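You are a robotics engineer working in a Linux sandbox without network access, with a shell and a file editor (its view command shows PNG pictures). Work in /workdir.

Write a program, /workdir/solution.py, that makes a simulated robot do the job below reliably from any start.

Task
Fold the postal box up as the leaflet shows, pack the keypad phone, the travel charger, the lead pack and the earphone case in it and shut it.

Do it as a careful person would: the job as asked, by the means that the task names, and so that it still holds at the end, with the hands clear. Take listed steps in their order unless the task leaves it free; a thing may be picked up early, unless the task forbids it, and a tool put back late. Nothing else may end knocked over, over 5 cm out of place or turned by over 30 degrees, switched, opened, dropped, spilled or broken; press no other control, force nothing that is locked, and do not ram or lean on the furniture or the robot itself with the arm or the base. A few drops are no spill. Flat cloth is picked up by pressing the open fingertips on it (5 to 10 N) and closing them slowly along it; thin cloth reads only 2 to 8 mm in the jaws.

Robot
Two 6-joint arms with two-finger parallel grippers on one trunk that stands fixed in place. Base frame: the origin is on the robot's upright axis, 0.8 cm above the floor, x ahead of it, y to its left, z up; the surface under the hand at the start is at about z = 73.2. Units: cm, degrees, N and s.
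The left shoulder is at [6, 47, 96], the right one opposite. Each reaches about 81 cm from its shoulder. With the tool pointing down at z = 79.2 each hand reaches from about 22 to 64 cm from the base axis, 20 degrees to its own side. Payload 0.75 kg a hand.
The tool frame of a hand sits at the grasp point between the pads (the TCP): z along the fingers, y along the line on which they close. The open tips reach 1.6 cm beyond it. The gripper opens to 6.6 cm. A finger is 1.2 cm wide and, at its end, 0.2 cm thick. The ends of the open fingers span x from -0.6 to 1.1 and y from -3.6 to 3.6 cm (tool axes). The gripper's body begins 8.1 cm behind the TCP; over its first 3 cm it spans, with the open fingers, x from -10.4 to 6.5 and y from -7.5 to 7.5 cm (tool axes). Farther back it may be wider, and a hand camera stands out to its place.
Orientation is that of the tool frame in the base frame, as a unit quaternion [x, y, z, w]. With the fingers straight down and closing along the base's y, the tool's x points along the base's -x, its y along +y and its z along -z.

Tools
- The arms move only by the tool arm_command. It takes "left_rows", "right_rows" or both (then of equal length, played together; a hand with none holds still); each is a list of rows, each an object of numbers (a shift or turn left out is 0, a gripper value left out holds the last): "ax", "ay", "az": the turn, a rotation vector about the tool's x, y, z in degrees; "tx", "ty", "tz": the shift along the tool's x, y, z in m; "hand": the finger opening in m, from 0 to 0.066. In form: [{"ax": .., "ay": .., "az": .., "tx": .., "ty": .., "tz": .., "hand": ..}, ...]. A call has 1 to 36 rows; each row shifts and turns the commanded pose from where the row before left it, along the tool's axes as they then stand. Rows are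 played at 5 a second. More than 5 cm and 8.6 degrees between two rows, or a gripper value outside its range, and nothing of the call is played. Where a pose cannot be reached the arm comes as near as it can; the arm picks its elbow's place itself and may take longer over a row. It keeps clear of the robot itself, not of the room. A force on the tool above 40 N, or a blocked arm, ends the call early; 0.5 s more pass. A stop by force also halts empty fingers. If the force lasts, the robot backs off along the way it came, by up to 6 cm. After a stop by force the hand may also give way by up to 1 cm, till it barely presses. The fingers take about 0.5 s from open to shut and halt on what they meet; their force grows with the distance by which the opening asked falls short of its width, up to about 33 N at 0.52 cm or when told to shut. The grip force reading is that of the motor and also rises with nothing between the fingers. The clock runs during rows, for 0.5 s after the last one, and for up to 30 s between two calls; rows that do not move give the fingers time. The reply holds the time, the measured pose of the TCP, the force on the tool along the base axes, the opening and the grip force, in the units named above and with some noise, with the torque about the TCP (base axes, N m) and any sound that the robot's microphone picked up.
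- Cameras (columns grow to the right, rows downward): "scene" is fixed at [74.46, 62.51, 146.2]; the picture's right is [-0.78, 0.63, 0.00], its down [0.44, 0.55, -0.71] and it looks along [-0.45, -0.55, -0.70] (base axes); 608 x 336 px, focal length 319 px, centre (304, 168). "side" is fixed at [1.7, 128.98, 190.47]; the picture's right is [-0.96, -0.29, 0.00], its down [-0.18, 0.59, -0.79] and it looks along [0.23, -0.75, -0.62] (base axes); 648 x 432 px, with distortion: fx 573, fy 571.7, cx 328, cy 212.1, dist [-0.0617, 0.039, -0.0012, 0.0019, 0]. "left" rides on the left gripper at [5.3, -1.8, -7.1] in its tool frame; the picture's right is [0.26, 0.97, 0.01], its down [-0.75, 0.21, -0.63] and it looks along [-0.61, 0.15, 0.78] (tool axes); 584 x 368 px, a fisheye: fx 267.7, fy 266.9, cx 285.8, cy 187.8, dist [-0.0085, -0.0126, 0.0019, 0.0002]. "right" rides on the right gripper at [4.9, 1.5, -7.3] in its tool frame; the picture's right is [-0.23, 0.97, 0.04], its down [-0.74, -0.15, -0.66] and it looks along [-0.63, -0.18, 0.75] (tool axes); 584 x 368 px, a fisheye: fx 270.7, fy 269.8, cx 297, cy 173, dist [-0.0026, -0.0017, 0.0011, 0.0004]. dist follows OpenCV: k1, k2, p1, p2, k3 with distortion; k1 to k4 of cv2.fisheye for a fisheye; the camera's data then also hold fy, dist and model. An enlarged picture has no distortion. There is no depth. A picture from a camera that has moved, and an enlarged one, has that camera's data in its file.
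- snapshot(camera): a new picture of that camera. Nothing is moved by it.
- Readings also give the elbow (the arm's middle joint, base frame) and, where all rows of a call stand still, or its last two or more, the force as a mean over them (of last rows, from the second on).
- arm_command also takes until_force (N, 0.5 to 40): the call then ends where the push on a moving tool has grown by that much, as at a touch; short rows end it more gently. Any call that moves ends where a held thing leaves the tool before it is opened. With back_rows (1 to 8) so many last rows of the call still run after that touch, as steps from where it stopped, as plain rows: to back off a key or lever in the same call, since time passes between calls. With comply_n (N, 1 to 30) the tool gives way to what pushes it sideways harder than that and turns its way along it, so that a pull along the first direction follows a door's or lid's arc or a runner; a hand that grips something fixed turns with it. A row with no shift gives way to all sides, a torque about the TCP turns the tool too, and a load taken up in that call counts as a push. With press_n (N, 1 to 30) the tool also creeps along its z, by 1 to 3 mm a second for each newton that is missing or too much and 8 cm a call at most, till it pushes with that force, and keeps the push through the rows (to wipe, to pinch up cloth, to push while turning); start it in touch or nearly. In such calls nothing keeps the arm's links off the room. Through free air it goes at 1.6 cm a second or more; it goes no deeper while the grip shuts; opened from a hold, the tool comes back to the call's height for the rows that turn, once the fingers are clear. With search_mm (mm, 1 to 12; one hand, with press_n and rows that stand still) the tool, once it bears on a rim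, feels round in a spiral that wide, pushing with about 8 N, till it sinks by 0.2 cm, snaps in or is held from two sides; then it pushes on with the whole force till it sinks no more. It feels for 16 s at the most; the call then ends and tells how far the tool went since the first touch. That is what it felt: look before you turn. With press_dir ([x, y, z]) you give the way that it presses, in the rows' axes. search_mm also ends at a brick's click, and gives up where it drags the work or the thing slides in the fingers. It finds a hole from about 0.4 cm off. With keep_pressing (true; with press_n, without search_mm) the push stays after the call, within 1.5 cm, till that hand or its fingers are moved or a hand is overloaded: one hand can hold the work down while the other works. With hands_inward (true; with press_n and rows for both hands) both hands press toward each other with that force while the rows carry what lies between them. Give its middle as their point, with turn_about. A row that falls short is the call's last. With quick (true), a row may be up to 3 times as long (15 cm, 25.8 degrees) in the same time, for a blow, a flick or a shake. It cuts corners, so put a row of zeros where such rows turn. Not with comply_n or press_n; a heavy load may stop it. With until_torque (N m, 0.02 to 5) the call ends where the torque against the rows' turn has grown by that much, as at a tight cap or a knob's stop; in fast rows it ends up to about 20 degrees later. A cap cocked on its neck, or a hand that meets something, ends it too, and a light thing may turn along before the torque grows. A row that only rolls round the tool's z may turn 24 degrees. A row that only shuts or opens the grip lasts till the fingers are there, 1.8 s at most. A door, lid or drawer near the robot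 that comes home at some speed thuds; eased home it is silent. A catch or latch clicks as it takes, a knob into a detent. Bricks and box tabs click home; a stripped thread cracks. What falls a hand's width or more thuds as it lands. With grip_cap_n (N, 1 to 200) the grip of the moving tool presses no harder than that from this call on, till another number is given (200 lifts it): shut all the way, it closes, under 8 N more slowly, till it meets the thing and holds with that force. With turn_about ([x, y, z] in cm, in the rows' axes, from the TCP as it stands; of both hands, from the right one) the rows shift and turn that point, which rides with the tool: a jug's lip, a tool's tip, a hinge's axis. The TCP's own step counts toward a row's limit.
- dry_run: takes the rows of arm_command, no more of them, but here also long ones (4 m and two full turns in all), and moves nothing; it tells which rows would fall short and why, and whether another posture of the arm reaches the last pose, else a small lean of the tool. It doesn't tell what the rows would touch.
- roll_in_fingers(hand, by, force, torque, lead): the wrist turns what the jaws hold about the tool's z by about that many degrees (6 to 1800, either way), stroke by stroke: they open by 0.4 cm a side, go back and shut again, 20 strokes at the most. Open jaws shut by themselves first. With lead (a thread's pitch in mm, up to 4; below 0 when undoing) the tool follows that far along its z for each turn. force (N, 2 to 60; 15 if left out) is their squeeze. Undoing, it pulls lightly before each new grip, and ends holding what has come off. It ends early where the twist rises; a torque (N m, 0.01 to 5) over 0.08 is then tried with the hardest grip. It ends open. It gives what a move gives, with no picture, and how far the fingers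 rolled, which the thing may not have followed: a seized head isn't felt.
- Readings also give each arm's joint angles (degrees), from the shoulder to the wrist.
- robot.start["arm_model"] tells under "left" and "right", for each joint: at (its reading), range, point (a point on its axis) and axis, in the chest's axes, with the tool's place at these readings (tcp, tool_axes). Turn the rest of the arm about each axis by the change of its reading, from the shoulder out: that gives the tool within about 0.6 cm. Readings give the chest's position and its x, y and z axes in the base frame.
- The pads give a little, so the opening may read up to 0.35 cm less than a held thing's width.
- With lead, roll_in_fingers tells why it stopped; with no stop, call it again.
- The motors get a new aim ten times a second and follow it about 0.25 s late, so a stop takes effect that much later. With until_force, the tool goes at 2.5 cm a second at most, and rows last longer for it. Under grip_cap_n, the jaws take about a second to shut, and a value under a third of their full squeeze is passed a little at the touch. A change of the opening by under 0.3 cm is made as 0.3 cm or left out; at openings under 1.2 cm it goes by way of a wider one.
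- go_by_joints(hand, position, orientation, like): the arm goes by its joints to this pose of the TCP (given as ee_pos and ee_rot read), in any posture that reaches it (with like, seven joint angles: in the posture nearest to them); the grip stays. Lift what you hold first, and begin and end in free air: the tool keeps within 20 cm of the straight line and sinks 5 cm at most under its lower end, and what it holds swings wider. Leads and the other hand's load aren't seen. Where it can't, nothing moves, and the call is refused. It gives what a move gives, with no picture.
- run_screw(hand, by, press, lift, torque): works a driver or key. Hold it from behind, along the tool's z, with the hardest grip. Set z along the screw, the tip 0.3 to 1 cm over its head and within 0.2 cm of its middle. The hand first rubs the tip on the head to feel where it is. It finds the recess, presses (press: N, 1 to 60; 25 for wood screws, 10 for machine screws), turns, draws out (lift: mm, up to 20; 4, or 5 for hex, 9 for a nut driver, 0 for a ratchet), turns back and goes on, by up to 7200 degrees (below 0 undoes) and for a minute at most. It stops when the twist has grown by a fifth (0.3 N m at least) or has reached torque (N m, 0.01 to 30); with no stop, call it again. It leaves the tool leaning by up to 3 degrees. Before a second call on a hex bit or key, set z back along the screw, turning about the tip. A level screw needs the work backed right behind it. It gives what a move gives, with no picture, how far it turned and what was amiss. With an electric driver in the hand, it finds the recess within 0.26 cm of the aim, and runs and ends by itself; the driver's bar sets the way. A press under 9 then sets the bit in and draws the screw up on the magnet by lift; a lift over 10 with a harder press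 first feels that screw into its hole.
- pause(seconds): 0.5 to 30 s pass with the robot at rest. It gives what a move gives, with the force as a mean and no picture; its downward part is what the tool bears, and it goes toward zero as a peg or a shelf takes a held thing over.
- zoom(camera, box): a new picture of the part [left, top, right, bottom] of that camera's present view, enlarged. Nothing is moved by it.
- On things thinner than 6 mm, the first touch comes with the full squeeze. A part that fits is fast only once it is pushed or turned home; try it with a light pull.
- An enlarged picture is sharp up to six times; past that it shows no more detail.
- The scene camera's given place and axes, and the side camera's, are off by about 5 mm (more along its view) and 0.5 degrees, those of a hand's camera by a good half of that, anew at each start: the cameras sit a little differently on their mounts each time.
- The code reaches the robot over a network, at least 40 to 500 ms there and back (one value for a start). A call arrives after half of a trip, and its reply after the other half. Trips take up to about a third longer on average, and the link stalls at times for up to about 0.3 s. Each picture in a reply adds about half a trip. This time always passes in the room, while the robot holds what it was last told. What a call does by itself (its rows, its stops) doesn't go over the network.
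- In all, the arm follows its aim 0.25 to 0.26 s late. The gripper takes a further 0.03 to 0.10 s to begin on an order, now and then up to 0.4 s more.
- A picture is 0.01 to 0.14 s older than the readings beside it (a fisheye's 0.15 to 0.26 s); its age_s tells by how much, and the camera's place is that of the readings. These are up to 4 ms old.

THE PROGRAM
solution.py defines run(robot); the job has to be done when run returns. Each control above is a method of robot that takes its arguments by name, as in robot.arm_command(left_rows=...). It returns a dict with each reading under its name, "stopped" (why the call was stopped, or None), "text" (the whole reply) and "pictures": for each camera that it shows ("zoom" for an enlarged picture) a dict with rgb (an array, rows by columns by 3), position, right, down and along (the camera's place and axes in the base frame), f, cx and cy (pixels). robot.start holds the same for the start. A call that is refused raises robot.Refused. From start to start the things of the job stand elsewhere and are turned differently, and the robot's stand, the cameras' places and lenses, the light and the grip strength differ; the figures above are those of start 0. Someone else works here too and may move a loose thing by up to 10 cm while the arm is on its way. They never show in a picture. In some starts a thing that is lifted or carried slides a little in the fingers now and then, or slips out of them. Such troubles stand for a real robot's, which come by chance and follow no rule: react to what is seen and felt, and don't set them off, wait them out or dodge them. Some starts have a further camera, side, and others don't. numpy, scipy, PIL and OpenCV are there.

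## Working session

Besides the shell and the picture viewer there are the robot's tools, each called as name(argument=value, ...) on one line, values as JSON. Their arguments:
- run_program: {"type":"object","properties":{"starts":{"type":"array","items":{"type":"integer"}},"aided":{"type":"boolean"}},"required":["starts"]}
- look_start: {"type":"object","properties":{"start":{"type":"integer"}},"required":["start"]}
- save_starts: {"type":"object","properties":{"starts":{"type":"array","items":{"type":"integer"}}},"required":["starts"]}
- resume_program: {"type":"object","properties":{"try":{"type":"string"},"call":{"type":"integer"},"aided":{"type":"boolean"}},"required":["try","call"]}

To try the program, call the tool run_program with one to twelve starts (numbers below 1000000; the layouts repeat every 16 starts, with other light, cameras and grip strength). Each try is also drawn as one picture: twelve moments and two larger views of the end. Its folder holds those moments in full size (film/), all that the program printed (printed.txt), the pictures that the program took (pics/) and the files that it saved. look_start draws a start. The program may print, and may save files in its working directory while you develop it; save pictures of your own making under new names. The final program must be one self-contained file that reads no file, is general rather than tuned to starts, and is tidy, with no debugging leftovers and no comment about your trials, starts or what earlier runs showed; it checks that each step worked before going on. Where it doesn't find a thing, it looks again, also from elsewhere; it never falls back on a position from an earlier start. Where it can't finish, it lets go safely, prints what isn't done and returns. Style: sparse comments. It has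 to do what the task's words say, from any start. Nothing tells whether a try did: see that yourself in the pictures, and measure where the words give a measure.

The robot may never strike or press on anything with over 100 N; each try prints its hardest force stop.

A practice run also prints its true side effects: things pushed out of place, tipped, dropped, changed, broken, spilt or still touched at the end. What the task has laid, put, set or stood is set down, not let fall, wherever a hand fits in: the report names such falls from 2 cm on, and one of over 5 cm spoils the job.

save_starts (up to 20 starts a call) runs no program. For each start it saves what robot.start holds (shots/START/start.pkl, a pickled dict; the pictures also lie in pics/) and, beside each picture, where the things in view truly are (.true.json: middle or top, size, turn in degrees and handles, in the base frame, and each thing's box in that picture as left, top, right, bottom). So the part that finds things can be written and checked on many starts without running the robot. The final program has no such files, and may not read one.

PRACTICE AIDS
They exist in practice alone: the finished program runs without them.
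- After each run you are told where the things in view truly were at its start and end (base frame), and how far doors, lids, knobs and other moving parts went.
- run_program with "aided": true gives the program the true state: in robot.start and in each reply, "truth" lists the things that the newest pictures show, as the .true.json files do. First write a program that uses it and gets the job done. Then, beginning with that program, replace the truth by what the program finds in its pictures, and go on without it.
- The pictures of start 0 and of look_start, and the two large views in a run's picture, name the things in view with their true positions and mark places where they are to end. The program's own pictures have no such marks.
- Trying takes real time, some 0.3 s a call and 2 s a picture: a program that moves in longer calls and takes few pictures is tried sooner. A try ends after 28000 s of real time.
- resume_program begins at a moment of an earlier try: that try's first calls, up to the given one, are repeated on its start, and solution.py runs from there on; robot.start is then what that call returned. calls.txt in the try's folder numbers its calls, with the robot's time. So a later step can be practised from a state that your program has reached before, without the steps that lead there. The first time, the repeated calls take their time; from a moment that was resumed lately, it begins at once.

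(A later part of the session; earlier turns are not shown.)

```bash
cd /workdir && cat src/h_x_survey.py src/h_plan.py; cat lib.py mont.py
```

```text
SHEET_WIDTH, SHEET_LEAN, SHEET_HEIGHT = 42.6, 17.3, 26.5
LEAFLET = prism(np.array([(-1, -1), (1.15, -1), (1.15, 1), (1, 1)]) * (SHEET_LEAN, SHEET_HEIGHT),
                -SHEET_WIDTH / 2, SHEET_WIDTH / 2) @ turn(X, -90)


class Surveyor(Watcher):
    """Gets to know the table, and uses the flat blank as a target for measuring the arms' and cameras' errors."""

    def balance(self, sights, pts, tint, ranks):
        """Takes the colour cast out of each camera by the darker or the brighter of these points."""
        for camera in {sight.camera for sight in sights}:
            seen = np.vstack([sample(sight.rgb, sight.pixels(pts))[sight.sees(pts, [PLATFORM])]
                              for sight in sights if sight.camera is camera])
            if len(seen) > 40:
                low, high = np.percentile(seen.sum(1), ranks)
                gains = tint / (np.median(seen[(seen.sum(1) >= low) & (seen.sum(1) <= high)], 0) + 1)
                camera.gains = gains / gains.mean()
        for sight in sights:
            sight.develop()

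    def calibrate(self, sights, reaches):
        self.fit(sights, {'place': np.array([5, 5, 2, 10]), **{sight.camera: sight.camera.SPREAD for sight in sights}}, reaches)
        self.table = self.box.place[2, 3] - HALF
        return self.agreement(sights)

    def find_blank(self, sights):
        def attempt(place):
            self.box.place = place
            for sight in sights:
                sight.camera.errors = 0 * sight.camera.SPREAD
            self.balance(sights, apply(place, FACES.point), CARD_TINT, (40, 85))
            return self.calibrate(sights, (4, 4, 3, 2, 1.5, 1, 0.6, 0.4))

        earlier, self.box = [self.box.place] if self.box else [], Box(shift(42, 0, self.table))
        self.balance(sights, block(np.arange(28, 62, 2), np.arange(-48, 49, 2), [self.table]), np.array([0.97, 1, 1.03]), (10, 40))
        return attempt(max(earlier + self.guesses(sights, 25, [(yaw - 50, yaw, yaw + 50) for yaw in range(0, 360, 90)]), key=attempt))

    def find_leaflet(self, sights):
        """The leaflet is a white sheet that leans back on the dark mat."""
        across = np.linspace(-0.48, 0.48, 15) * SHEET_WIDTH
        face = np.array([(t * SHEET_LEAN, y, t * SHEET_HEIGHT) for t in (0.03, 0.1, 0.3, 0.6) for y in across])
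        around = np.vstack([block((-1, -3), across, [0]), block((0, 2, 4), np.r_[across[[0, -1]] * 1.1, across[[0, -1]] * 1.2], [0])])
        masks = [sight.softened(2 * sight.pale + sight.card - 1, 0.7, (60, 0, self.table)) for sight in sights]

        def place(p):
            return shift(p.x, p.y, self.table) @ turn(Z, p.yaw)

        def cost(p):
            return sum(sign * sample(mask, sight.pixels(apply(place(p), pts))).sum(1)
                       for sight, mask in zip(sights, masks) for sign, pts in ((-1, face), (1.5, around)))

        foot = place(min((self.search(cost, dict(x=(45, 62, 85), y=(-30, 0, 30), yaw=(-40, 0, 40))) for _ in range(3)), key=lambda p: p.score))
        self.fixtures = [LEAFLET @ inv(foot)]

    def plan_view(self, sights, masks):
        """For each square centimetre of the table's plane, the share of the pictures in which a mask holds."""
        grid = block(np.arange(110), np.arange(-80, 80), [self.table])
        seen = np.array([sight.sees(grid, self.fixtures + [PLATFORM]) for sight in sights])
        marked = np.array([sample(mask, sight.pixels(grid)) for sight, mask in zip(sights, masks)])
        return grid, np.float32((marked * seen).sum(0) / (seen.sum(0) + 0.1))

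    def find_top(self, sights):
        """The table has a wooden rim round its mat, and the room's wall at its right end."""
        grid, wood = self.plan_view(sights, [sight.card for sight in sights])
        wood = cv2.GaussianBlur((wood * (distance(self.box.solids(None, self.box.place), grid) > 1)).reshape(110, -1).T, (0, 0), 1.5)
        along = np.linspace(-0.48, 0.48, 40)
        ring = np.vstack([block((-0.5, 0.5), along, [0]), block(along[::2], (-0.5, 0.5), [0])])

        def line(p, ring, margin):
            return apply(shift(p.x, p.y) @ turn(Z, p.yaw), ring * vec(p.depth + margin, p.width + margin, 0)[..., None, :])[..., :2]

        def cost(p):
            return (sample(wood, line(p, ring, -11) - grid[0, :2]) - sample(wood, line(p, ring, -2) - grid[0, :2])).sum(1)

        ranges = dict(x=(40, 58, 75), y=(-20, 0, 20), yaw=(-25, 0, 25), depth=(62, 70, 78), width=(108, 120, 132))
        best = min((self.search(cost, ranges, 50) for _ in range(4)), key=lambda p: p.score)
        self.top = line(best, vec(*rectangle(-0.5, 0.5, -0.5, 0.5).T, 0), 0)
        self.walls = [prism(line(best, vec(*rectangle(-2, 2, -2, -0.5).T, 0), 0), 0, 300)]

    def find_item(self, name, sights, on_edge=False, misled=()):
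        """Notes the thing where most of these pictures agree that it lies; a place that has misled counts less."""
        others = self.things(self.items.get(name))
        found = [(weight ** 0.5, item) for sight in sights for weight, item in sight.spot(name, on_edge, self.table, self.top, self.scenery())
                 if name != 'travel charger' or distance(others, item.place[:3, 3]) > 0]

        def support(entry):
            own, place = entry[0], entry[1].place
            doubts = sum(gap(other, place)[0] < 4 for other in misled)
            return (own + sum(weight for weight, item in found if gap(item.place, place)[0] < 1.5)) * 0.2 ** doubts

        if found:
            self.items[name] = max(found, key=support)[1]
        return bool(found)

    def find_clutter(self, sights, things):
        """Other things on the mat look bright from some sides only; within reach, where a false one would hinder, from all."""
        grid, share = self.plan_view(sights, [sight.card + sight.pale for sight in sights])
        known = self.fixtures + things + self.box.solids(None, self.box.place)
        share = cv2.medianBlur(share.reshape(110, -1), 5).ravel() * (distance(known, grid) > 4) * (outside_by(self.top, grid) < -4)
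        for hull in clumps(grid[share > 0.18, :2], 1):
            place, length, width = enclosing(hull, self.table)
            solid = prism(rectangle(-length, length, -width, width) / 2, -12, 12) @ inv(place)
            if width > 6 and share[distance([solid], grid) < 0].max() > np.interp(place[0, 3], (50, 62), (0.9, 0.45)):
                self.fixtures.append(solid)

    def viewpoints(self, arm, target, near, far, slant=52, count=1000):
        """Free poses, as joint angles, from which the hand's camera has the target just beyond the fingers."""
        draw = self.random.uniform
        R = rot(Z, draw(-180, 180, count)) @ rot(X, slant * draw(0, 1, count) ** 0.7) @ rot(Z, draw(-180, 180, count)) @ DOWN
        T = pose(R, target + draw(-3, 3, (count, 3)) * (1, 1, 0)) @ shift(z=-draw(near, far, count)) @ turn(X, draw(-24, -8, count)) @ inv(arm.camera)
        cost, q = self.hand_cost(arm, T, WIDE, self.box.solids(None, self.box.place), room=4)
        other, balls = self.other(arm), arm.balls(q, WIDE)
        cost += self.crowding(balls, other.balls(other.aim, other.opening)) + short_of(-T[:, 2, 2], 0.45)
        cost += short_of(distance(self.fixtures + [PLATFORM], balls[0][:, :-7]) - balls[1][:-7], 3).max(1)
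        return q[cost == 0]

    def look_from(self, arm, q):
        with suppress(Failed):
            self.travel(arm, arm.true_pose(q), WIDE, rest=2)
        return self.snap(arm)

    def tour(self, arm, count=12):
        """Pictures of the blank with the joints in as many different positions as may be."""
        options = self.viewpoints(arm, apply(self.box.place, 7.5 * Y) + 8 * arm.sign * Y, 24, 36)
        chosen, sights = [arm.aim], []
        for _ in range(count):
            chosen.append(options[norm((options[:, None] - chosen) / options.std(0)).min(1).argmax()])
        while len(chosen) > 1:
            chosen = sorted(chosen[1:], key=lambda q: gap(arm.goal, arm.true_pose(q))[1] + np.abs(q - arm.aim).max())
            sights.append(self.look_from(arm, chosen[0]))
        self.park(arm)
        return sights

    def peek(self, pts, near, far, slant=52):
        """A picture by a free hand, from where the fewest of these points are hidden."""
        def hidden(option):
            arm, q = option
            sights[arm].T = arm.camera_pose(q)
            return 0.001 * np.abs(q - arm.aim).max() - sights[arm].sees(pts, hiding).mean()

        sights, hiding = {arm: Sight(arm.picture, arm, self.arms, WIDE) for arm in self.arms if not arm.engaged}, self.scenery()
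        options = [(arm, q) for arm in sights for q in self.viewpoints(arm, pts.mean(0), near, far, slant)[:15]]
        return [self.look_from(*min(options, key=hidden))] if options else []

    def overview(self):
        return [self.snap(camera) for camera in self.stands + self.arms]

    def close_ups(self):
        pts = apply(self.box.place, self.box.outline())
        return [self.enlarge(stand, np.vstack([pts, pts + 5 * Z])) for stand in self.stands]

    def survey(self):
        sights = self.overview()
        for _ in range(3):
            self.find_blank(sights)
            self.find_leaflet(sights)
            self.find_top(sights)
            early = self.close_ups()
            for arm in self.arms:
                self.park(arm)
            first = self.close_ups() + self.overview()
            self.find_blank(first)
            toured = [sight for arm in self.arms for sight in self.tour(arm)]
            sights = self.overview()
            every = early + first + toured + sights
            self.balance(every, apply(self.box.place, FACES.point), CARD_TINT, (40, 85))
            self.calibrate(every, (2.5, 2, 1.5, 1, 0.6, 0.4, 0.25))
            if self.agreement(toured) > 0.65 and min(self.agreement(first), self.agreement(sights)) > 0.45:
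                break
        else:
            raise Failed('the blank is not to be found')
        self.find_leaflet(every)
        self.find_top(toured + sights)
        for name in ITEMS:
            if not self.find_item(name, toured + sights):
                self.locate(name)
        # From afar, other white things can pass for the charger.
        rough = self.items['travel charger']
        genuine = gap(rough.place, self.locate(rough.name).place)[0] < 12
        self.find_clutter(toured + sights, self.things() + [rough.solid] * int(genuine))

    def look(self, loose=()):
        sights = self.close_ups() + [self.snap(arm) for arm in self.arms]
        wanted = EDGES.panel == list(PANELS).index(loose[0].names[0] if loose else 'front')
        for _ in range(3):
            if self.measure(sights, loose):
                return True
            frames = (self.box.place @ stacked(self.box.panels()))[EDGES.panel[wanted]]
            sights += self.peek(carried(frames, EDGES.point[wanted]), 18, 30) or self.overview()
        if self.agreement(sights) < 0.4:
            raise Failed('the box does not look as it should')
        return False

    def locate(self, name):
        """Looks at a thing from close above, and all over the table where it is not there."""
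        def found(sights, misled=()):
            return self.find_item(name, sights, False, misled) or attempt > 2 and self.find_item(name, sights, True, misled)

        tried = []
        for attempt in range(10):
            if name in self.items:
                if found(self.peek(spaced_on(self.items[name].corners(1), 24), 20, 29, 20 + 4 * attempt)):
                    return self.items[name]
                tried.append(self.items[name].place)
            if attempt == 1:
                for arm in self.arms:
                    self.park(arm)
            part = block((35, 55), np.add((-8, 8), (35, -35, 12, -12)[attempt % 4]), [self.table])
            found(self.overview() + (self.peek(part, 28, 38) if attempt else []), tried)
        raise Failed(f'the {name} is not to be found')


class Planner(Rig):
    """Chooses the hands' stances for a move, and the place where the box has to lie for it."""

    def grasp_cost(self, arm, item, T, place):
        return np.maximum(*(self.hand_cost(arm, shift(z=up) @ T, WIDE, self.box.solids(), place, room, item)[0] for up, room in ((0, 0), (2, 1))))

    def cramped(self, place, bent=None):
        return short_of(distance(self.fixtures + self.walls + [PLATFORM], apply(place, self.box.outline(bent))), 1.0).max(-1)

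    def move_cost(self, move, worker, p, place):
        holder, last, excused = self.other(worker), None, isinstance(move, Carry) * self.cramped(self.box.place)
        cost = self.grasp_cost(worker, move.item, move.item.place @ move.grip(p), place) if move.item else 0
        for stage in move.stages(p):
            panels, push = self.box.solids(stage.bent, stage.lift), place[..., :3, :3] @ stage.push
            more, q = self.hand_cost(worker, place @ stage.pose, stage.opening, panels, place, but=move.item)
            more += 0.15 * short_of(4.5, worker.give(q, wrench(push))[1])
            balls = worker.balls(q, stage.opening)
            more += short_of(distance(panels, apply(inv(place), balls[0][..., -14:, :])), 5.5).max(-1)
            more += short_of(excused, self.cramped(place @ stage.lift, stage.bent))
            if stage.point is not None:
                tip = carried(place, stage.point)
                more += short_of(-outside_by(self.top, tip), 1.5) * (tip[..., 2] < self.table + 0.3)
            if move.hold:
                T = stage.lift @ move.hold.pose(p, *stage.held)
                held, held_q = self.hand_cost(holder, place @ T, 0, panels, place)
                if last is None:
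                    held += sum(self.hand_cost(holder, place @ T @ shift(z=-back), 0, panels, place, 0.9)[0] for back in (2, 7))
                    held += short_of(-outside_by(self.top, (place @ T)[..., :3, 3]), 2.0)
                sunk = holder.kin.forward(held_q + holder.give(held_q, wrench(-0.8 * move.hold.force * Z))[0])
                more += held + short_of(distance([PLATFORM], apply(sunk, np.vstack(HOUSINGS))), 2.5).max(-1)
                more += 0.01 * short_of(15, abs(np.cross((stage.pose - T)[..., :3, 3], stage.push)[..., 2]))
                more += 0.05 * short_of(5.5, holder.give(held_q, wrench(-0.7 * move.hold.force * Z - 0.4 * push * (1, 1, 0)))[1])
                more += 0.5 * self.crowding(balls, holder.balls(held_q, 0))
                q = np.concatenate([q, held_q], -1)
            cost, last = np.maximum(cost, more) + 0.1 * more + (0 if last is None else 0.1 * short_of(100, np.abs(q - last).max(-1))), q
        return cost

    def place_cost(self, place, items, wanted):
        """The box should lie on the table, though its lid may stick out, and rather not over a thing."""
        tray, lid = (-outside_by(self.top, apply(place, block((-SIDE_X, SIDE_X), ys, [0]))).max(-1) for ys in ((-WALL_Y, WALL_Y), [FLAP_Y]))
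        cost = short_of(tray, 2.0) + 0.5 * self.cramped(place) + (self.box.angles['back'] < 15) * (0.03 * short_of(lid, 2.0) + short_of(lid, -9.0))
        for item in items:
            near = short_of(distance([item.solid], apply(place, self.box.points() * (1, 1, 0))).min(-1), 3).clip(0, 3)
            cost = cost + (0.3 if wanted and item.name == wanted.name else 0.04) * near
        return cost

    def by_either(self, cost_of, ranges, rounds=22, hint=None):
        options = [SimpleNamespace(**vars(self.search(lambda p: cost_of(arm, p), ranges, rounds, hint=hint)), arm=arm) for arm in self.arms]
        return min(options, key=lambda best: best.score)

    def stance(self, move, hint=None):
        """After a failure, other values are liked than before."""
        ranges = {name: (r[0], self.random.triangular(*r), r[2]) if self.baffled and r[2:] else r for name, r in move.choices.items()}
        return self.by_either(lambda arm, p: self.move_cost(move, arm, p, self.box.place), ranges, hint=hint)

    def place_for(self, move):
        here = self.box.place

        def place(p):
            return shift(p.dx, p.dy) @ here @ shift(y=8) @ turn(Z, p.yaw) @ shift(y=-8)

        def seek(dy=(-35, 0, 35), yaw=(-75, 0, 75), hint=None):
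            return self.by_either(lambda arm, p: self.move_cost(move, arm, p, place(p)) + self.place_cost(place(p), lying, move.item),
                                  dict(dx=(-20, 0, 20), dy=dy, yaw=yaw, **move.choices), 30, hint)

        items, self.items = self.items, {}
        lying = [item for name, item in items.items() if name not in self.packed]
        best = seek()
        if best.fault > 0.7:
            parts = [seek((y - 17, y, y + 17), (yaw - 25, yaw, yaw + 25)) for y in (-17, 17) for yaw in (-50, 0, 50)]
            best = seek(hint=min(parts + [best], key=lambda p: p.fault + 0.005 * abs(p.yaw)))
        self.items = items
        return place(best), best
import glob,json,pickle,sys,time,os
for _f in sorted(glob.glob('/workdir/src/[a-w]_*.py'))+['/workdir/src/x_dev.py','/workdir/src/x_job.py']: exec(compile(open(_f).read(),_f,'exec'))
np.set_printoptions(precision=2,suppress=True,linewidth=200)
STARTS=sorted(int(d.split('/')[-1]) for d in glob.glob('/workdir/shots/*'))
def start(s): return pickle.load(open(f'/workdir/shots/{s}/start.pkl','rb'))
def truth(s):
    D={}
    for f in glob.glob(f'/workdir/shots/{s}/pics/000_*.true.json'):
        T=json.load(open(f));D.update({t['name']:t for t in (T if isinstance(T,list) else T['things'])})
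    return D
def sheet(ims,cols,out='/tmp/o.png',scale=1):
    H=max(i.shape[0] for i in ims);W=max(i.shape[1] for i in ims);M=np.zeros((H*-(-len(ims)//cols),W*cols,3),np.uint8)
    for k,i in enumerate(ims):
        i=np.clip(i,0,255).astype(np.uint8);i=i if i.ndim==3 else i[...,None]
        M[H*(k//cols):H*(k//cols)+i.shape[0],W*(k%cols):W*(k%cols)+i.shape[1]]=i
    cv2.imwrite(out,cv2.resize(M,None,fx=scale,fy=scale,interpolation=cv2.INTER_AREA if scale<1 else cv2.INTER_NEAREST)[...,::-1])
def overlay(J,S,reach=.3):
    ims=[]
    for s in S:
        im=np.clip(s.colour*1.3,0,255).astype(np.uint8);im[s.open<.5]//=2
        for m in J.matches([s],reach):
            for p,f in zip(m.px,m.found): cv2.circle(im,tuple(np.int32(p*16)),12,(0,255,0) if f else (255,0,0),-1,cv2.LINE_AA,4)
        ims.append(im)
    return ims
class _R:
    class Refused(Exception): pass
_LOGS={}
def log(run):
    if run not in _LOGS: _LOGS[run]={n:(name,kw,r) for name,kw,r,n in pickle.load(open(f'/workdir/runs/{run}/log.pkl','rb'))}
    return _LOGS[run]
def looks(run): return sorted(int(f.split('look')[-1][:-3]) for f in glob.glob(f'/workdir/runs/{run}/look*.ck'))
def picfile(run,n):
    L=log(run);ns=[k for k in L if k and L[k][2]['pictures']]
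    fs=sorted((f for f in glob.glob(f'/workdir/runs/{run}/pics/*.png')),key=lambda f:int(f.split('/')[-1].split('_')[0]))
    return fs[len(fs)-len(ns)+ns.index(n)]
def sight(J,run,n):
    name,kw,r=log(run)[n];k,pic=list(r['pictures'].items())[0]
    pic=dict(pic,rgb=cv2.imread(picfile(run,n))[...,::-1])
    J.robot.truth.update({t['name']:t for t in r.get('truth',[])});J.robot.n=n
    return Sight(pic,{c.side:c for c in J.stands+J.arms}[kw['camera']],J.arms)
def relook(run,n,extra=0,name='look'):
    r=_R();J=Dev.load(r,f'{run}/{name}{n}');L=log(run);r.truth={t['name']:t for t in L[n][2].get('truth',[])};S=[]
    while n+1 in L:
        n+=1
        if L[n][0] in('zoom','snapshot'): S.append(sight(J,run,n))
        elif extra and L[n+1][0]=='snapshot':
            extra-=1
            for a in J.arms: a.read(L[n][2])
        else: break
    return J,S
def trueangles(J): return {k:v for k,v in J.tangles(J.robot.truth.values()).items()}
def crop(s,im,pt,r,size=400):
    c=s.pixels(pt);h=r*s.f[0]/norm(pt-s.T[:3,3]);k=size/2/h
    return cv2.warpAffine(im,np.array([[k,0,size/2-k*c[0]],[0,k,size/2-k*c[1]]]),(size,size),flags=cv2.INTER_CUBIC)
import sys
from PIL import Image, ImageDraw
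def mont(files,out,cols=3,w=None,labels=True):
    ims=[Image.open(f).convert('RGB') for f in files]
    if w: ims=[i.resize((w,int(i.height*w/i.width)),Image.LANCZOS) for i in ims]
    W=max(i.width for i in ims);H=max(i.height for i in ims)
    rows=(len(ims)+cols-1)//cols
    m=Image.new('RGB',(W*cols,H*rows))
    d=ImageDraw.Draw(m)
    for k,i in enumerate(ims):
        m.paste(i,(W*(k%cols),H*(k//cols)))
        if labels: d.text((W*(k%cols)+3,H*(k//cols)+3),files[k].split('/')[-1],fill=(255,255,0))
    m.save(out)
if __name__=='__main__':
    mont(sys.argv[4:],sys.argv[1],int(sys.argv[2]),int(sys.argv[3]) or None)
```

```bash
cd /workdir && head -5 runs/116_start350068/calls.txt | cut -c1-300; ls runs/116_start350068/pics | head -20; awk 'NR%40==0' runs/116_start350068/calls.txt | cut -c1-120
```

```text
1 0.1 s snapshot
2 0.2 s snapshot
3 0.4 s snapshot
4 0.5 s snapshot
5 2.8 s zoom
000_left.json
000_left.png
000_right.json
000_right.png
000_scene.json
000_scene.png
000_side.json
000_side.png
001_scene.json
001_scene.png
002_side.json
002_side.png
003_left.json
003_left.png
004_right.json
004_right.png
005_zoom.json
005_zoom.png
006_zoom.json
006_zoom.png
40 69.1 s arm_command
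80 152.0 s arm_command
120 227.3 s snapshot
160 283.4 s arm_command
200 355.6 s snapshot
240 414.8 s arm_command
280 475.3 s snapshot
320 539.7 s arm_command
360 609.8 s arm_command
400 657.1 s arm_command
440 713.4 s snapshot
480 780.4 s arm_command
520 846.4 s zoom
560 900.6 s arm_command
600 959.7 s arm_command
640 1038.5 s arm_command
680 1089.9 s arm_command
720 1166.5 s arm_command
760 1223.0 s snapshot
800 1272.8 s arm_command
840 1330.6 s arm_command
880 1379.3 s arm_command
920 1441.5 s zoom
960 1486.9 s arm_command
1000 1539.9 s arm_command
1040 1594.7 s arm_command
1080 1638.6 s snapshot
1120 1687.9 s zoom
1160 1763.6 s arm_command
1200 1816.3 s arm_command
1240 1880.5 s arm_command
1280 1947.2 s arm_command
1320 1996.8 s snapshot
1360 2072.7 s arm_command
1400 2123.4 s arm_command
1440 2188.8 s arm_command
1480 2248.4 s arm_command
1520 2305.2 s arm_command
1560 2364.5 s arm_command
1600 2415.7 s zoom
1640 2479.2 s arm_command
1680 2535.4 s arm_command
1720 2600.9 s arm_command
1760 2654.3 s snapshot
```

```bash
cd /workdir && cat > /tmp/idx.py <<'E'
import sys,glob
run=sys.argv[1]
calls=[l.split() for l in open(run+'/calls.txt')]
pc=[(int(c[0]),float(c[1]),c[3]) for c in calls if c[3] in('snapshot','zoom')]
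fs=sorted((f for f in glob.glob(run+'/pics/*.png') if not f.split('/')[-1].startswith('000_')),key=lambda f:int(f.split('/')[-1].split('_')[0]))
print(len(pc),len(fs))
out=[]
for (n,t,k),f in zip(pc,fs):
    if n>=int(sys.argv[2]): out.append(f'{n}:{t:.0f}:{f.split("/")[-1][:-4]}')
print(' '.join(out))
E
python3 /tmp/idx.py runs/116_start350068 980
```

```text
565 565
980:1508:1034_zoom 981:1508:1035_zoom 982:1508:1036_left 983:1508:1037_right 984:1518:1038_scene 985:1518:1039_side 986:1518:1040_left 987:1518:1041_right 992:1534:1046_zoom 993:1534:1047_zoom 994:1534:1048_left 995:1534:1049_right 1004:1545:1058_zoom 1005:1545:1059_zoom 1006:1546:1060_left 1007:1546:1061_right 1018:1568:1072_zoom 1019:1568:1073_zoom 1020:1569:1074_left 1021:1569:1075_right 1041:1595:1095_zoom 1042:1595:1096_zoom 1043:1595:1097_left 1044:1595:1098_right 1055:1612:1110_zoom 1056:1613:1111_zoom 1057:1613:1112_left 1058:1613:1113_right 1066:1625:1121_zoom 1067:1625:1122_zoom 1068:1625:1123_left 1069:1626:1124_right 1077:1638:1132_zoom 1078:1638:1133_zoom 1079:1638:1134_left 1080:1639:1135_right 1087:1650:1142_zoom 1088:1650:1143_zoom 1089:1650:1144_left 1090:1651:1145_right 1106:1672:1161_zoom 1107:1672:1162_zoom 1108:1672:1163_left 1109:1673:1164_right 1119:1688:1175_zoom 1120:1688:1176_zoom 1121:1688:1177_left 1122:1688:1178_right 1131:1708:1187_zoom 1132:1708:1188_zoom 1133:1708:1189_left 1134:1708:1190_right 1148:1738:1204_zoom 1149:1738:1205_zoom 1150:1738:1206_left 1151:1738:1207_right 1162:1765:1218_zoom 1163:1765:1219_zoom 1164:1765:1220_left 1165:1766:1221_right 1179:1791:1236_zoom 1180:1791:1237_zoom 1181:1791:1238_left 1182:1791:1239_right 1192:1809:1249_zoom 1193:1809:1250_zoom 1194:1809:1251_left 1195:1809:1252_right 1209:1832:1266_zoom 1210:1832:1267_zoom 1211:1832:1268_left 1212:1832:1269_right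 1223:1858:1280_zoom 1224:1859:1281_zoom 1225:1859:1282_left 1226:1859:1283_right 1242:1882:1300_zoom 1243:1882:1301_zoom 1244:1882:1302_left 1245:1883:1303_right 1256:1908:1314_zoom 1257:1908:1315_zoom 1258:1908:1316_left 1259:1908:1317_right 1275:1933:1333_zoom 1276:1933:1334_zoom 1277:1933:1335_left 1278:1934:1336_right 1281:1947:1339_scene 1282:1948:1340_side 1283:1948:1341_left 1284:1948:1342_right 1285:1948:1343_zoom 1286:1948:1344_zoom 1287:1948:1345_left 1288:1948:1346_right 1298:1971:1356_zoom 1299:1972:1357_zoom 1300:1972:1358_left 1301:1972:1359_right 1317:1996:1375_zoom 1318:1996:1376_zoom 1319:1997:1377_left 1320:1997:1378_right 1331:2023:1389_zoom 1332:2023:1390_zoom 1333:2024:1391_left 1334:2024:1392_right 1350:2049:1408_zoom 1351:2049:1409_zoom 1352:2049:1410_left 1353:2049:1411_right 1364:2076:1423_zoom 1365:2076:1424_zoom 1366:2076:1425_left 1367:2076:1426_right 1383:2101:1442_zoom 1384:2102:1443_zoom 1385:2102:1444_left 1386:2102:1445_right 1396:2121:1455_zoom 1397:2121:1456_zoom 1398:2121:1457_left 1399:2122:1458_right 1415:2147:1474_zoom 1416:2147:1475_zoom 1417:2147:1476_left 1418:2147:1477_right 1429:2174:1489_zoom 1430:2174:1490_zoom 1431:2174:1491_left 1432:2174:1492_right 1448:2199:1508_zoom 1449:2199:1509_zoom 1450:2200:1510_left 1451:2200:1511_right 1454:2214:1514_scene 1455:2214:1515_side 1456:2214:1516_left 1457:2215:1517_right 1458:2215:1518_zoom 1459:2215:1519_zoom 1460:2215:1520_left 1461:2215:1521_right 1471:2238:1531_zoom 1472:2238:1532_zoom 1473:2238:1533_left 1474:2238:1534_right 1490:2263:1550_zoom 1491:2263:1551_zoom 1492:2263:1552_left 1493:2263:1553_right 1503:2282:1563_zoom 1504:2282:1564_zoom 1505:2282:1565_left 1506:2282:1566_right 1522:2307:1582_zoom 1523:2307:1583_zoom 1524:2307:1584_left 1525:2307:1585_right 1535:2326:1595_zoom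 1536:2326:1596_zoom 1537:2327:1597_left 1538:2327:1598_right 1554:2351:1615_zoom 1555:2352:1616_zoom 1556:2352:1617_left 1557:2352:1618_right 1567:2371:1628_zoom 1568:2371:1629_zoom 1569:2371:1630_left 1570:2372:1631_right 1586:2396:1647_zoom 1587:2396:1648_zoom 1588:2396:1649_left 1589:2397:1650_right 1599:2415:1660_zoom 1600:2416:1661_zoom 1601:2416:1662_left 1602:2416:1663_right 1618:2441:1679_zoom 1619:2441:1680_zoom 1620:2441:1681_left 1621:2441:1682_right 1624:2455:1686_scene 1625:2455:1687_side 1626:2456:1688_left 1627:2456:1689_right 1628:2456:1690_zoom 1629:2456:1691_zoom 1630:2456:1692_left 1631:2456:1693_right 1641:2479:1703_zoom 1642:2479:1704_zoom 1643:2480:1705_left 1644:2480:1706_right 1660:2504:1722_zoom 1661:2505:1723_zoom 1662:2505:1724_left 1663:2505:1725_right 1674:2532:1736_zoom 1675:2532:1737_zoom 1676:2532:1738_left 1677:2532:1739_right 1693:2557:1755_zoom 1694:2557:1756_zoom 1695:2557:1757_left 1696:2557:1758_right 1707:2585:1770_zoom 1708:2585:1771_zoom 1709:2585:1772_left 1710:2585:1773_right 1726:2610:1789_zoom 1727:2610:1790_zoom 1728:2610:1791_left 1729:2610:1792_right 1739:2629:1802_zoom 1740:2629:1803_zoom 1741:2630:1804_left 1742:2630:1805_right 1758:2654:1821_zoom 1759:2654:1822_zoom 1760:2654:1823_left 1761:2654:1824_right 1771:2673:1834_zoom 1772:2674:1835_zoom 1773:2674:1836_left 1774:2674:1837_right 1790:2698:1853_zoom 1791:2699:1854_zoom 1792:2699:1855_left 1793:2699:1856_right
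```

```bash
cd /workdir && cat src/g_moves.py
```

```text
# One moment of a move, in the box's frame: the working hand, the creases as bent then, the push that it takes.
Stage = namedtuple('Stage', 'pose opening bent push point way lift held', defaults=(None, np.zeros(3), None, np.zeros(3), np.eye(4), ()))
Loose = namedtuple('Loose', 'names low high')
CREASE_STIFFNESS = 0.009
SPIN = (0, 180)
LOCKED = {'front': 89.5, 'rim': 84, 'inner': 95, 'front ear+': 90, 'front ear-': 90, 'side+': 89, 'side-': 89}
SHUT = {'back': 88, 'lid': 92, 'flap': 88}


def hand(frame, pitch, spin=0):
    """The tool with its fingertips about a frame's origin, closing along its y and tilted about that line."""
    return frame @ shift(z=0.5 * abs(sin(pitch))) @ turn(Y, pitch) @ pose(DOWN) @ turn(Z, spin) @ shift(-0.28, 0, -TIP_Z)


def set_after(bend):
    return 0.6 * max(bend - 15, 0)


def spring(box, name, angle):
    return CREASE_STIFFNESS * WIDTH[name] * max(angle - max(box.angles[name], set_after(angle)), 0)


class Press:
    """Shut fingers that hold a flat panel on the table."""

    def __init__(self, xs, ys, force=30):
        self.ranges = dict(hold_x=xs, hold_y=ys, hold_turn=(-270, 0, 270), hold_lean=(-35, 0, 35), hold_pitch=(-40, 0, 40))
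        self.force = force

    @staticmethod
    def pose(p):
        return hand(shift(p.hold_x, p.hold_y, HALF) @ turn(Z, p.hold_turn) @ turn(X, p.hold_lean), p.hold_pitch)


class Move:
    """A way of working: what the other hand holds, what it takes up, and the creases that it leaves in doubt."""

    hold = item = None
    loose = ()

    @property
    def choices(self):
        return {**self.ranges, **(self.hold.ranges if self.hold else {})}


class Sweep(Move):
    """A fingertip takes a flat panel up by its cut edge, gets under it and carries it round its crease."""

    def __init__(self, box, name, hold, to, top=38, thrust=None):
        self.box, self.name, self.hold, self.to, self.top = box, name, hold, to, top
        self.thrust, self.at_first = thrust or 2.2 * WIDTH[name] / LENGTH[name], dict(box.angles)
        self.last, self.first_lean, self.upright, self.narrow = name, -4, 110, 3.0
        ears = [ear for ear in PANELS if PANELS[ear][0] == name and box.angles[ear] < 20]
        self.dragging = 5 * len(ears) * name.startswith('side')
        self.loose = [Loose([name], 0, 112)] + [Loose(ears, -49, 0)] * bool(ears)
        self.ranges = dict(along=(-3.2, 0, 3.2), pitch=(-35, 0, 35), lean=(-36, -30, -21), last_lean=(-25, -8, -2), spin=SPIN)

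    def bent(self, angle):
        return {self.name: angle}

    def edge(self, bent=None):
        """The cut edge in the crease's frame, and the slope of the panel that it belongs to."""
        T = inv(self.box.crease(self.name)) @ self.box.crease(self.last, bent)
        T = T @ turn(X, {**self.box.angles, **(bent or {})}[self.last])
        return apply(T, (0, LENGTH[self.last], -HALF)), (np.degrees(np.arctan2(T[2, 1], T[1, 1])) + 45) % 360 - 45

    def stage(self, p, bent, lean, thrust=0, lift=0, depth=0, opening=WIDE, inner=False):
        """The edge lies on a finger, depth from its tip; on a panel steeper than the finger, the tip pushes."""
        crease, (edge, angle) = self.box.crease(self.name), self.edge(bent)
        slope, panel = np.maximum(angle, (114 if inner else 84) + lean), crease[:3, :3] @ rot(X, angle)
        tip = edge + vec(p.along, -depth * cos(slope), -depth * sin(slope))
        tip[..., 2] = np.maximum(tip[..., 2], -HALF - 0.17 * sin(lean))
        frame = crease @ pose(p=tip) @ turn(X, lean) @ shift(y=opening / 2 if inner else -opening / 2)
        return Stage(hand(frame, p.pitch, p.spin), opening, bent, panel @ (0, -thrust, lift), apply(crease, tip), panel[:, 2])

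    def flat(self):
        """Whether the edge is too low to get under; one that lies low at first has to be seen to rise."""
        return self.edge()[0][2] < np.clip(self.edge(self.at_first)[0][2] + 0.15, 0.4, 0.9)

    def beside(self, p):
        stage = self.stage(p, {}, self.first_lean) if self.flat() else self.swung(p, self.edge()[1])
        return Stage(pose(p=0.7 * self.box.crease(self.name)[:3, 1] + 0.4 * Z) @ stage.pose, stage.opening)

    def lifted(self, p, angle, thrust):
        return self.stage(p, self.bent(angle), p.lean + 0.7 * max(angle - 30, 0), thrust, min(angle / 12, 1) * 0.55 * self.thrust, 0.1)

    def swung(self, p, angle):
        edge, rest = self.edge()
        depth = np.interp(angle, (rest + 25, rest + 55), (min(edge[2] + HALF, 1.2), 1.2)) + np.interp(angle, (70, 110), (0, 0.5))
        bent, lean = self.bent(angle), p.lean + (p.last_lean - p.lean) * min(angle / self.upright, 1)
        lift = spring(self.box, self.last, bent[self.last]) / (LENGTH[self.last] - np.interp(angle, (60, 80), (0, depth)))
        lift += np.interp(angle, (125, 160), (0, self.dragging))
        return self.stage(p, bent, lean, np.interp(angle, (15, 45), (0.25 * self.thrust, 0)), lift, depth,
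                          np.interp(angle, (90, 130), (WIDE, self.narrow)))

    def stroke(self, p):
        rest = self.edge()[1]
        return [self.swung(p, angle) for angle in np.r_[rest, np.linspace(rest, self.to, int((self.to - rest) / 5) + 2)]]

    def stages(self, p):
        return [self.beside(p)] + [self.stage(p, {}, p.lean, self.thrust)] * int(self.flat()) + [
            self.swung(p, angle) for angle in np.linspace(self.edge()[1], self.to, 4)[1:]]


class Roll(Sweep):
    """The inner finger raises the front wall against the sides and turns the inner wall down; the outer one comes to back it."""

    # The inner fingertip's distance from the wall and its height, the lean, two creases, the push inward and down.
    PATH = [(3.1, 6.0, -35, 70, 0, 5, 1), (3.1, 5.0, -24, 88, 3, 4.5, 3), (3.1, 3.8, -8, 92, 25, 2.5, 6),
            (2.8, 1.9, 8, 92, 55, 0.5, 5), (2.65, 0.15, 16, 92, 58, 0, 4), (0.84, 0.6, 14, 72, 108, -1.5, 0),
            (0.84, 1.6, 12, 72, 108, 0, 0), (0.84, 1.1, 26, 84, 96, 0, 0)]

    def __init__(self, box, hold):
        # A wall that is already curled is raised by the outer finger.
        self.curled = box.angles['rim'] + box.angles['inner'] > 76
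        super().__init__(box, 'front', hold, 89 if self.curled else 163, 48, 3.5)
        self.last, self.upright, self.narrow = 'front' if self.curled else 'inner', 85, WIDE
        self.loose = [Loose(['front'], 0, 98), Loose(['rim', 'inner'], 0, 98)]
        self.ranges.update(lean=(-40, -34, -28), last_lean=(-42, -37, -34))

    def bent(self, angle):
        if self.curled:
            return {'front': angle}
        front, rim, inner = (self.box.angles[name] for name in ('front', 'rim', 'inner'))
        flex = np.clip((angle - front - rim - inner) / 5, 0, 6)
        front = min(angle - rim - inner - 2 * flex, 93)
        return {'front': front, 'rim': angle - front - inner - flex, 'inner': inner + flex}

    def swung(self, p, angle):
        if self.curled:
            return super().swung(p, angle)
        depth = np.interp(angle, (55, 95), (min(self.edge()[0][2], 1.5), 2.7))
        return self.stage(p, self.bent(angle), p.last_lean, np.interp(angle, (15, 60), (1.5, 0)), np.interp(angle, (100, 120), (1, 4)),
                          depth, np.interp(angle, (50, 85), (0, 4)), True)

    def rolled(self, p, t):
        inside, height, lean, rim, inner, inward, down = (np.interp(t, range(len(self.PATH)), row) for row in zip(*self.PATH))
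        crease, tip = self.box.crease('front'), vec(p.along, -inside, height)
        span = inside + np.interp(t, (2, 2.8), (0.75, 0.2))
        opening = max(span / cos(lean), span * cos(lean) + (5 - height) * sin(lean - 6))
        return Stage(hand(crease @ pose(p=tip) @ turn(X, lean) @ shift(y=opening / 2), p.pitch, p.spin), opening,
                     {'front': 90, 'rim': rim, 'inner': inner}, crease[:3, :3] @ (0, -inward, -down), apply(crease, tip), -Z)

    def stroke(self, p):
        closing = [self.stage(p, self.bent(self.to), p.last_lean, 0, 4, 1.2, opening) for opening in (5.9, 5.2, 4.5)]
        return super().stroke(p) + closing * int(self.curled)

    def stages(self, p):
        return super().stages(p) + [self.rolled(p, 4)]


class Lid(Sweep):
    """The lid raises the back wall, and then comes over the tray."""

    def __init__(self, box, hold, to):
        super().__init__(box, 'back', hold, to, 48, 3.5)
        self.last, self.first_lean = 'lid', -38
        self.loose = [Loose(['back'], 0, 98), Loose(['lid'], -7, 98)]
        self.ranges.update(lean=(-50, -44, -38), last_lean=(-48, -40, -20))

    def bent(self, angle):
        lid = max(angle - 90, self.box.angles['lid'])
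        return {'back': angle - lid, 'lid': lid}

    def swung(self, p, angle):
        lean = p.lean + (p.last_lean - p.lean) * np.interp(angle, (90, 180), (0, 1))
        depth = min(np.interp(angle, (60, 135, 160), (2.2, 4, 7)), 1.2 * self.edge(self.bent(angle))[0][2])
        return self.stage(p, self.bent(angle), lean, 0, 0.8, depth)


class Guide:
    """The hand in front of the box, by the place of its upper fingertip."""

    ranges = dict(hold_pitch=(-45, 0, 45), hold_spin=SPIN)
    force = 3

    @staticmethod
    def pose(p, y=-9.3, z=3.6, lean=38, opening=0):
        return hand(shift(0, y, z) @ turn(X, lean) @ shift(y=-opening / 2), p.hold_pitch, p.hold_spin)


class Shut(Lid):
    """One hand brings the lid over and holds the back wall upright; the other pinches the flap in and leads it down."""

    def __init__(self, box):
        super().__init__(box, Guide, 90 + max(box.angles['lid'], 62))
        self.ranges = dict(along=(-0.3, 0, 0.3), pitch=(-35, 0, 35), lean=(-68, -62, -57), spin=SPIN)

    def swung(self, p, angle):
        if angle > 120 and self.bent(angle)['back'] > 80:
            return self.behind(p, 5, 2.5, angle)
        # A lid that has been shut before is pushed near its crease, or its wings would come down on the ears.
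        share = np.interp(self.box.angles['lid'], (20, 45), (1, 0.4))
        reach = np.interp(angle, (75, 120), (12.3, 5.3))
        opening = np.clip(self.edge(self.bent(angle))[0][2] - 5, 0, share * WIDE)
        return self.stage(p, self.bent(angle), p.lean, 0, 8 / reach, LENGTH['lid'] - share * reach, opening, True)

    def behind(self, p, forward, down=0, angle=None):
        tip, angle = vec(p.along, WALL_Y + HALF, 3.5), angle or self.to
        frame = pose(p=tip) @ turn(X, p.lean - (39 + p.lean) * (angle - 120) / 32) @ shift(y=-WIDE / 2)
        return Stage(hand(frame, p.pitch, p.spin), WIDE, self.bent(angle), vec(0, -forward, -down), tip, -Z)

    def pinch(self, p, lid, flap, reach=3.0, down=1.5):
        """The upper fingertip is on the lid, the lower one on the flap."""
        top = self.box.crease('flap', {'back': 90, 'lid': lid})
        face = top @ turn(X, flap)
        upper, lower = apply(top, (0, -3.2, -HALF)), apply(face, (0, reach, -HALF))
        span, push = upper - lower, down * top[:3, 2] + spring(self.box, 'flap', flap) / 2.4 * face[:3, 2]
        return Stage(Guide.pose(p, *upper[1:], np.degrees(np.arctan2(span[2], span[1])), norm(span)), norm(span),
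                     {'back': 90, 'lid': lid, 'flap': flap}, push, (upper + lower) / 2)

    def stages(self, p):
        return super().stages(p) + [self.behind(p, 5)._replace(held=held) for held in ((-6.5, 13.5, 5), (-9, 11, 35))]


class Tuck(Move):
    """A fingertip leads an ear round the end of its wall, low down: pushed higher up, the wall tips and the ear digs in."""

    ranges = dict(pitch=(14, 25, 42), last_lean=(10, 22, 28), spin=SPIN)

    def __init__(self, box, name, hold, to):
        self.box, self.name, self.hold, self.to = box, name, hold, to
        wall = PANELS[name][0]
        self.loose = [Loose([name], -49, 119), Loose([wall], box.angles[wall], box.angles[wall])]

    def stage(self, p, angle):
        _, _, way, outline = PANELS[self.name]
        out, end = np.sign(outline[0, 0]), way[1]
        along, onward = vec(-out * sin(angle), end * cos(angle), 0), -vec(out * cos(angle), end * sin(angle), 0)
        tip = vec(out * SIDE_X, end * EAR_Y, 1.6) + 4.4 * along - (0.2 + 0.45 * abs(sin(angle))) * onward
        opening, lean = np.interp(angle, (60, 130), (5.5, 2.0)), np.interp(angle, (90, 150), (0, 1)) * p.last_lean
        frame = pose(p=tip) @ turn(Z, 90) @ turn(X, -out * lean) @ shift(y=out * opening / 2)
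        return Stage(hand(frame, end * p.pitch, p.spin), opening, {self.name: max(angle + 10, self.box.angles[self.name])},
                     onward * spring(self.box, self.name, angle) / 4.4, tip, onward)

    def stroke(self, p, count=16):
        return [self.stage(p, angle) for angle in np.linspace(self.box.angles[self.name] - 30, self.to, count)]

    def stages(self, p):
        return self.stroke(p, 3) + [self.stage(p, 120)]


class Carry(Move):
    """The box slides to a new place, held by a standing panel; its way may bow toward the robot."""

    opening = 2.5

    def __init__(self, box, handle, target, bow):
        self.box, self.handle, self.lift, self.bow = box, handle, inv(box.place) @ target, -bow * box.place[0, :3]
        span = WIDTH[handle] / 2 - 3.5
        self.ranges = dict(along=(-span, 0, span), pitch=(-45, 0, 45), spin=SPIN)

    def grip(self, p):
        frame = self.box.crease(self.handle) @ turn(X, self.box.angles[self.handle] - 90)
        return hand(frame @ shift(p.along, 0, LENGTH[self.handle] - 2.6), p.pitch, p.spin)

    def stages(self, p, count=4):
        lifts = [pose(p=self.bow * sin(180 * t)) @ blend(np.eye(4), self.lift, t) for t in np.linspace(0, 1, count)]
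        return [Stage(lift @ self.grip(p), self.opening, lift=lift) for lift in lifts]


class Drag(Carry):
    """The flat blank slides along under the fingertips of both hands."""

    opening, hold = 0, Press((-9, 0, 9), (-8, -3, 6), 7)

    def __init__(self, box, target, bow):
        super().__init__(box, 'lid', target, bow)
        self.ranges = dict(x=(-9, 0, 9), y=(16, 22, 28), spin=(-270, 0, 270), lean=(-35, 0, 35), pitch=(-40, 0, 40))

    def grip(self, p):
        return hand(shift(p.x, p.y, HALF) @ turn(Z, p.spin) @ turn(X, p.lean), p.pitch)


class Put(Move):
    """A thing is taken across its width and set down at a place in the box's frame."""

    ranges = dict(along=(-0.7, 0, 0.7), pitch=(-40, 0, 40), skew=(-1, 0, 1), lean=(-1, 0, 1), spin=SPIN, flip=SPIN)

    def __init__(self, item, slot=None):
        self.item, self.slot = item, slot

    @staticmethod
    def grip(p):
        return hand(shift(p.along, 0, 0.4 + 2.5 * abs(sin(p.lean))) @ turn(Z, p.skew) @ turn(X, p.lean), p.pitch, p.spin)

    def stages(self, p):
        return [Stage(self.slot @ turn(Z, p.flip) @ self.grip(p), self.item.size[1])]


class Fetch(Put):
    """A thing that only goes elsewhere on the table may be taken aslant, which reaches farther."""

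    ranges = dict(Put.ranges, pitch=(-58, 0, 58), skew=(-28, 0, 28), lean=(-10, 0, 10))

    def stages(self, p):
        return []
```

```bash
cd /workdir && P=runs/116_start350068/pics; python3 mont.py /tmp/a.png 4 400 $P/1132_zoom.png $P/1133_zoom.png $P/1134_left.png $P/1135_right.png $P/1175_zoom.png $P/1176_zoom.png $P/1177_left.png $P/1178_right.png $P/1187_zoom.png $P/1188_zoom.png $P/1189_left.png $P/1190_right.png $P/1204_zoom.png $P/1205_zoom.png $P/1206_left.png $P/1207_right.png $P/1218_zoom.png $P/1219_zoom.png $P/1220_left.png $P/1221_right.png
```

```text
(no output)
```

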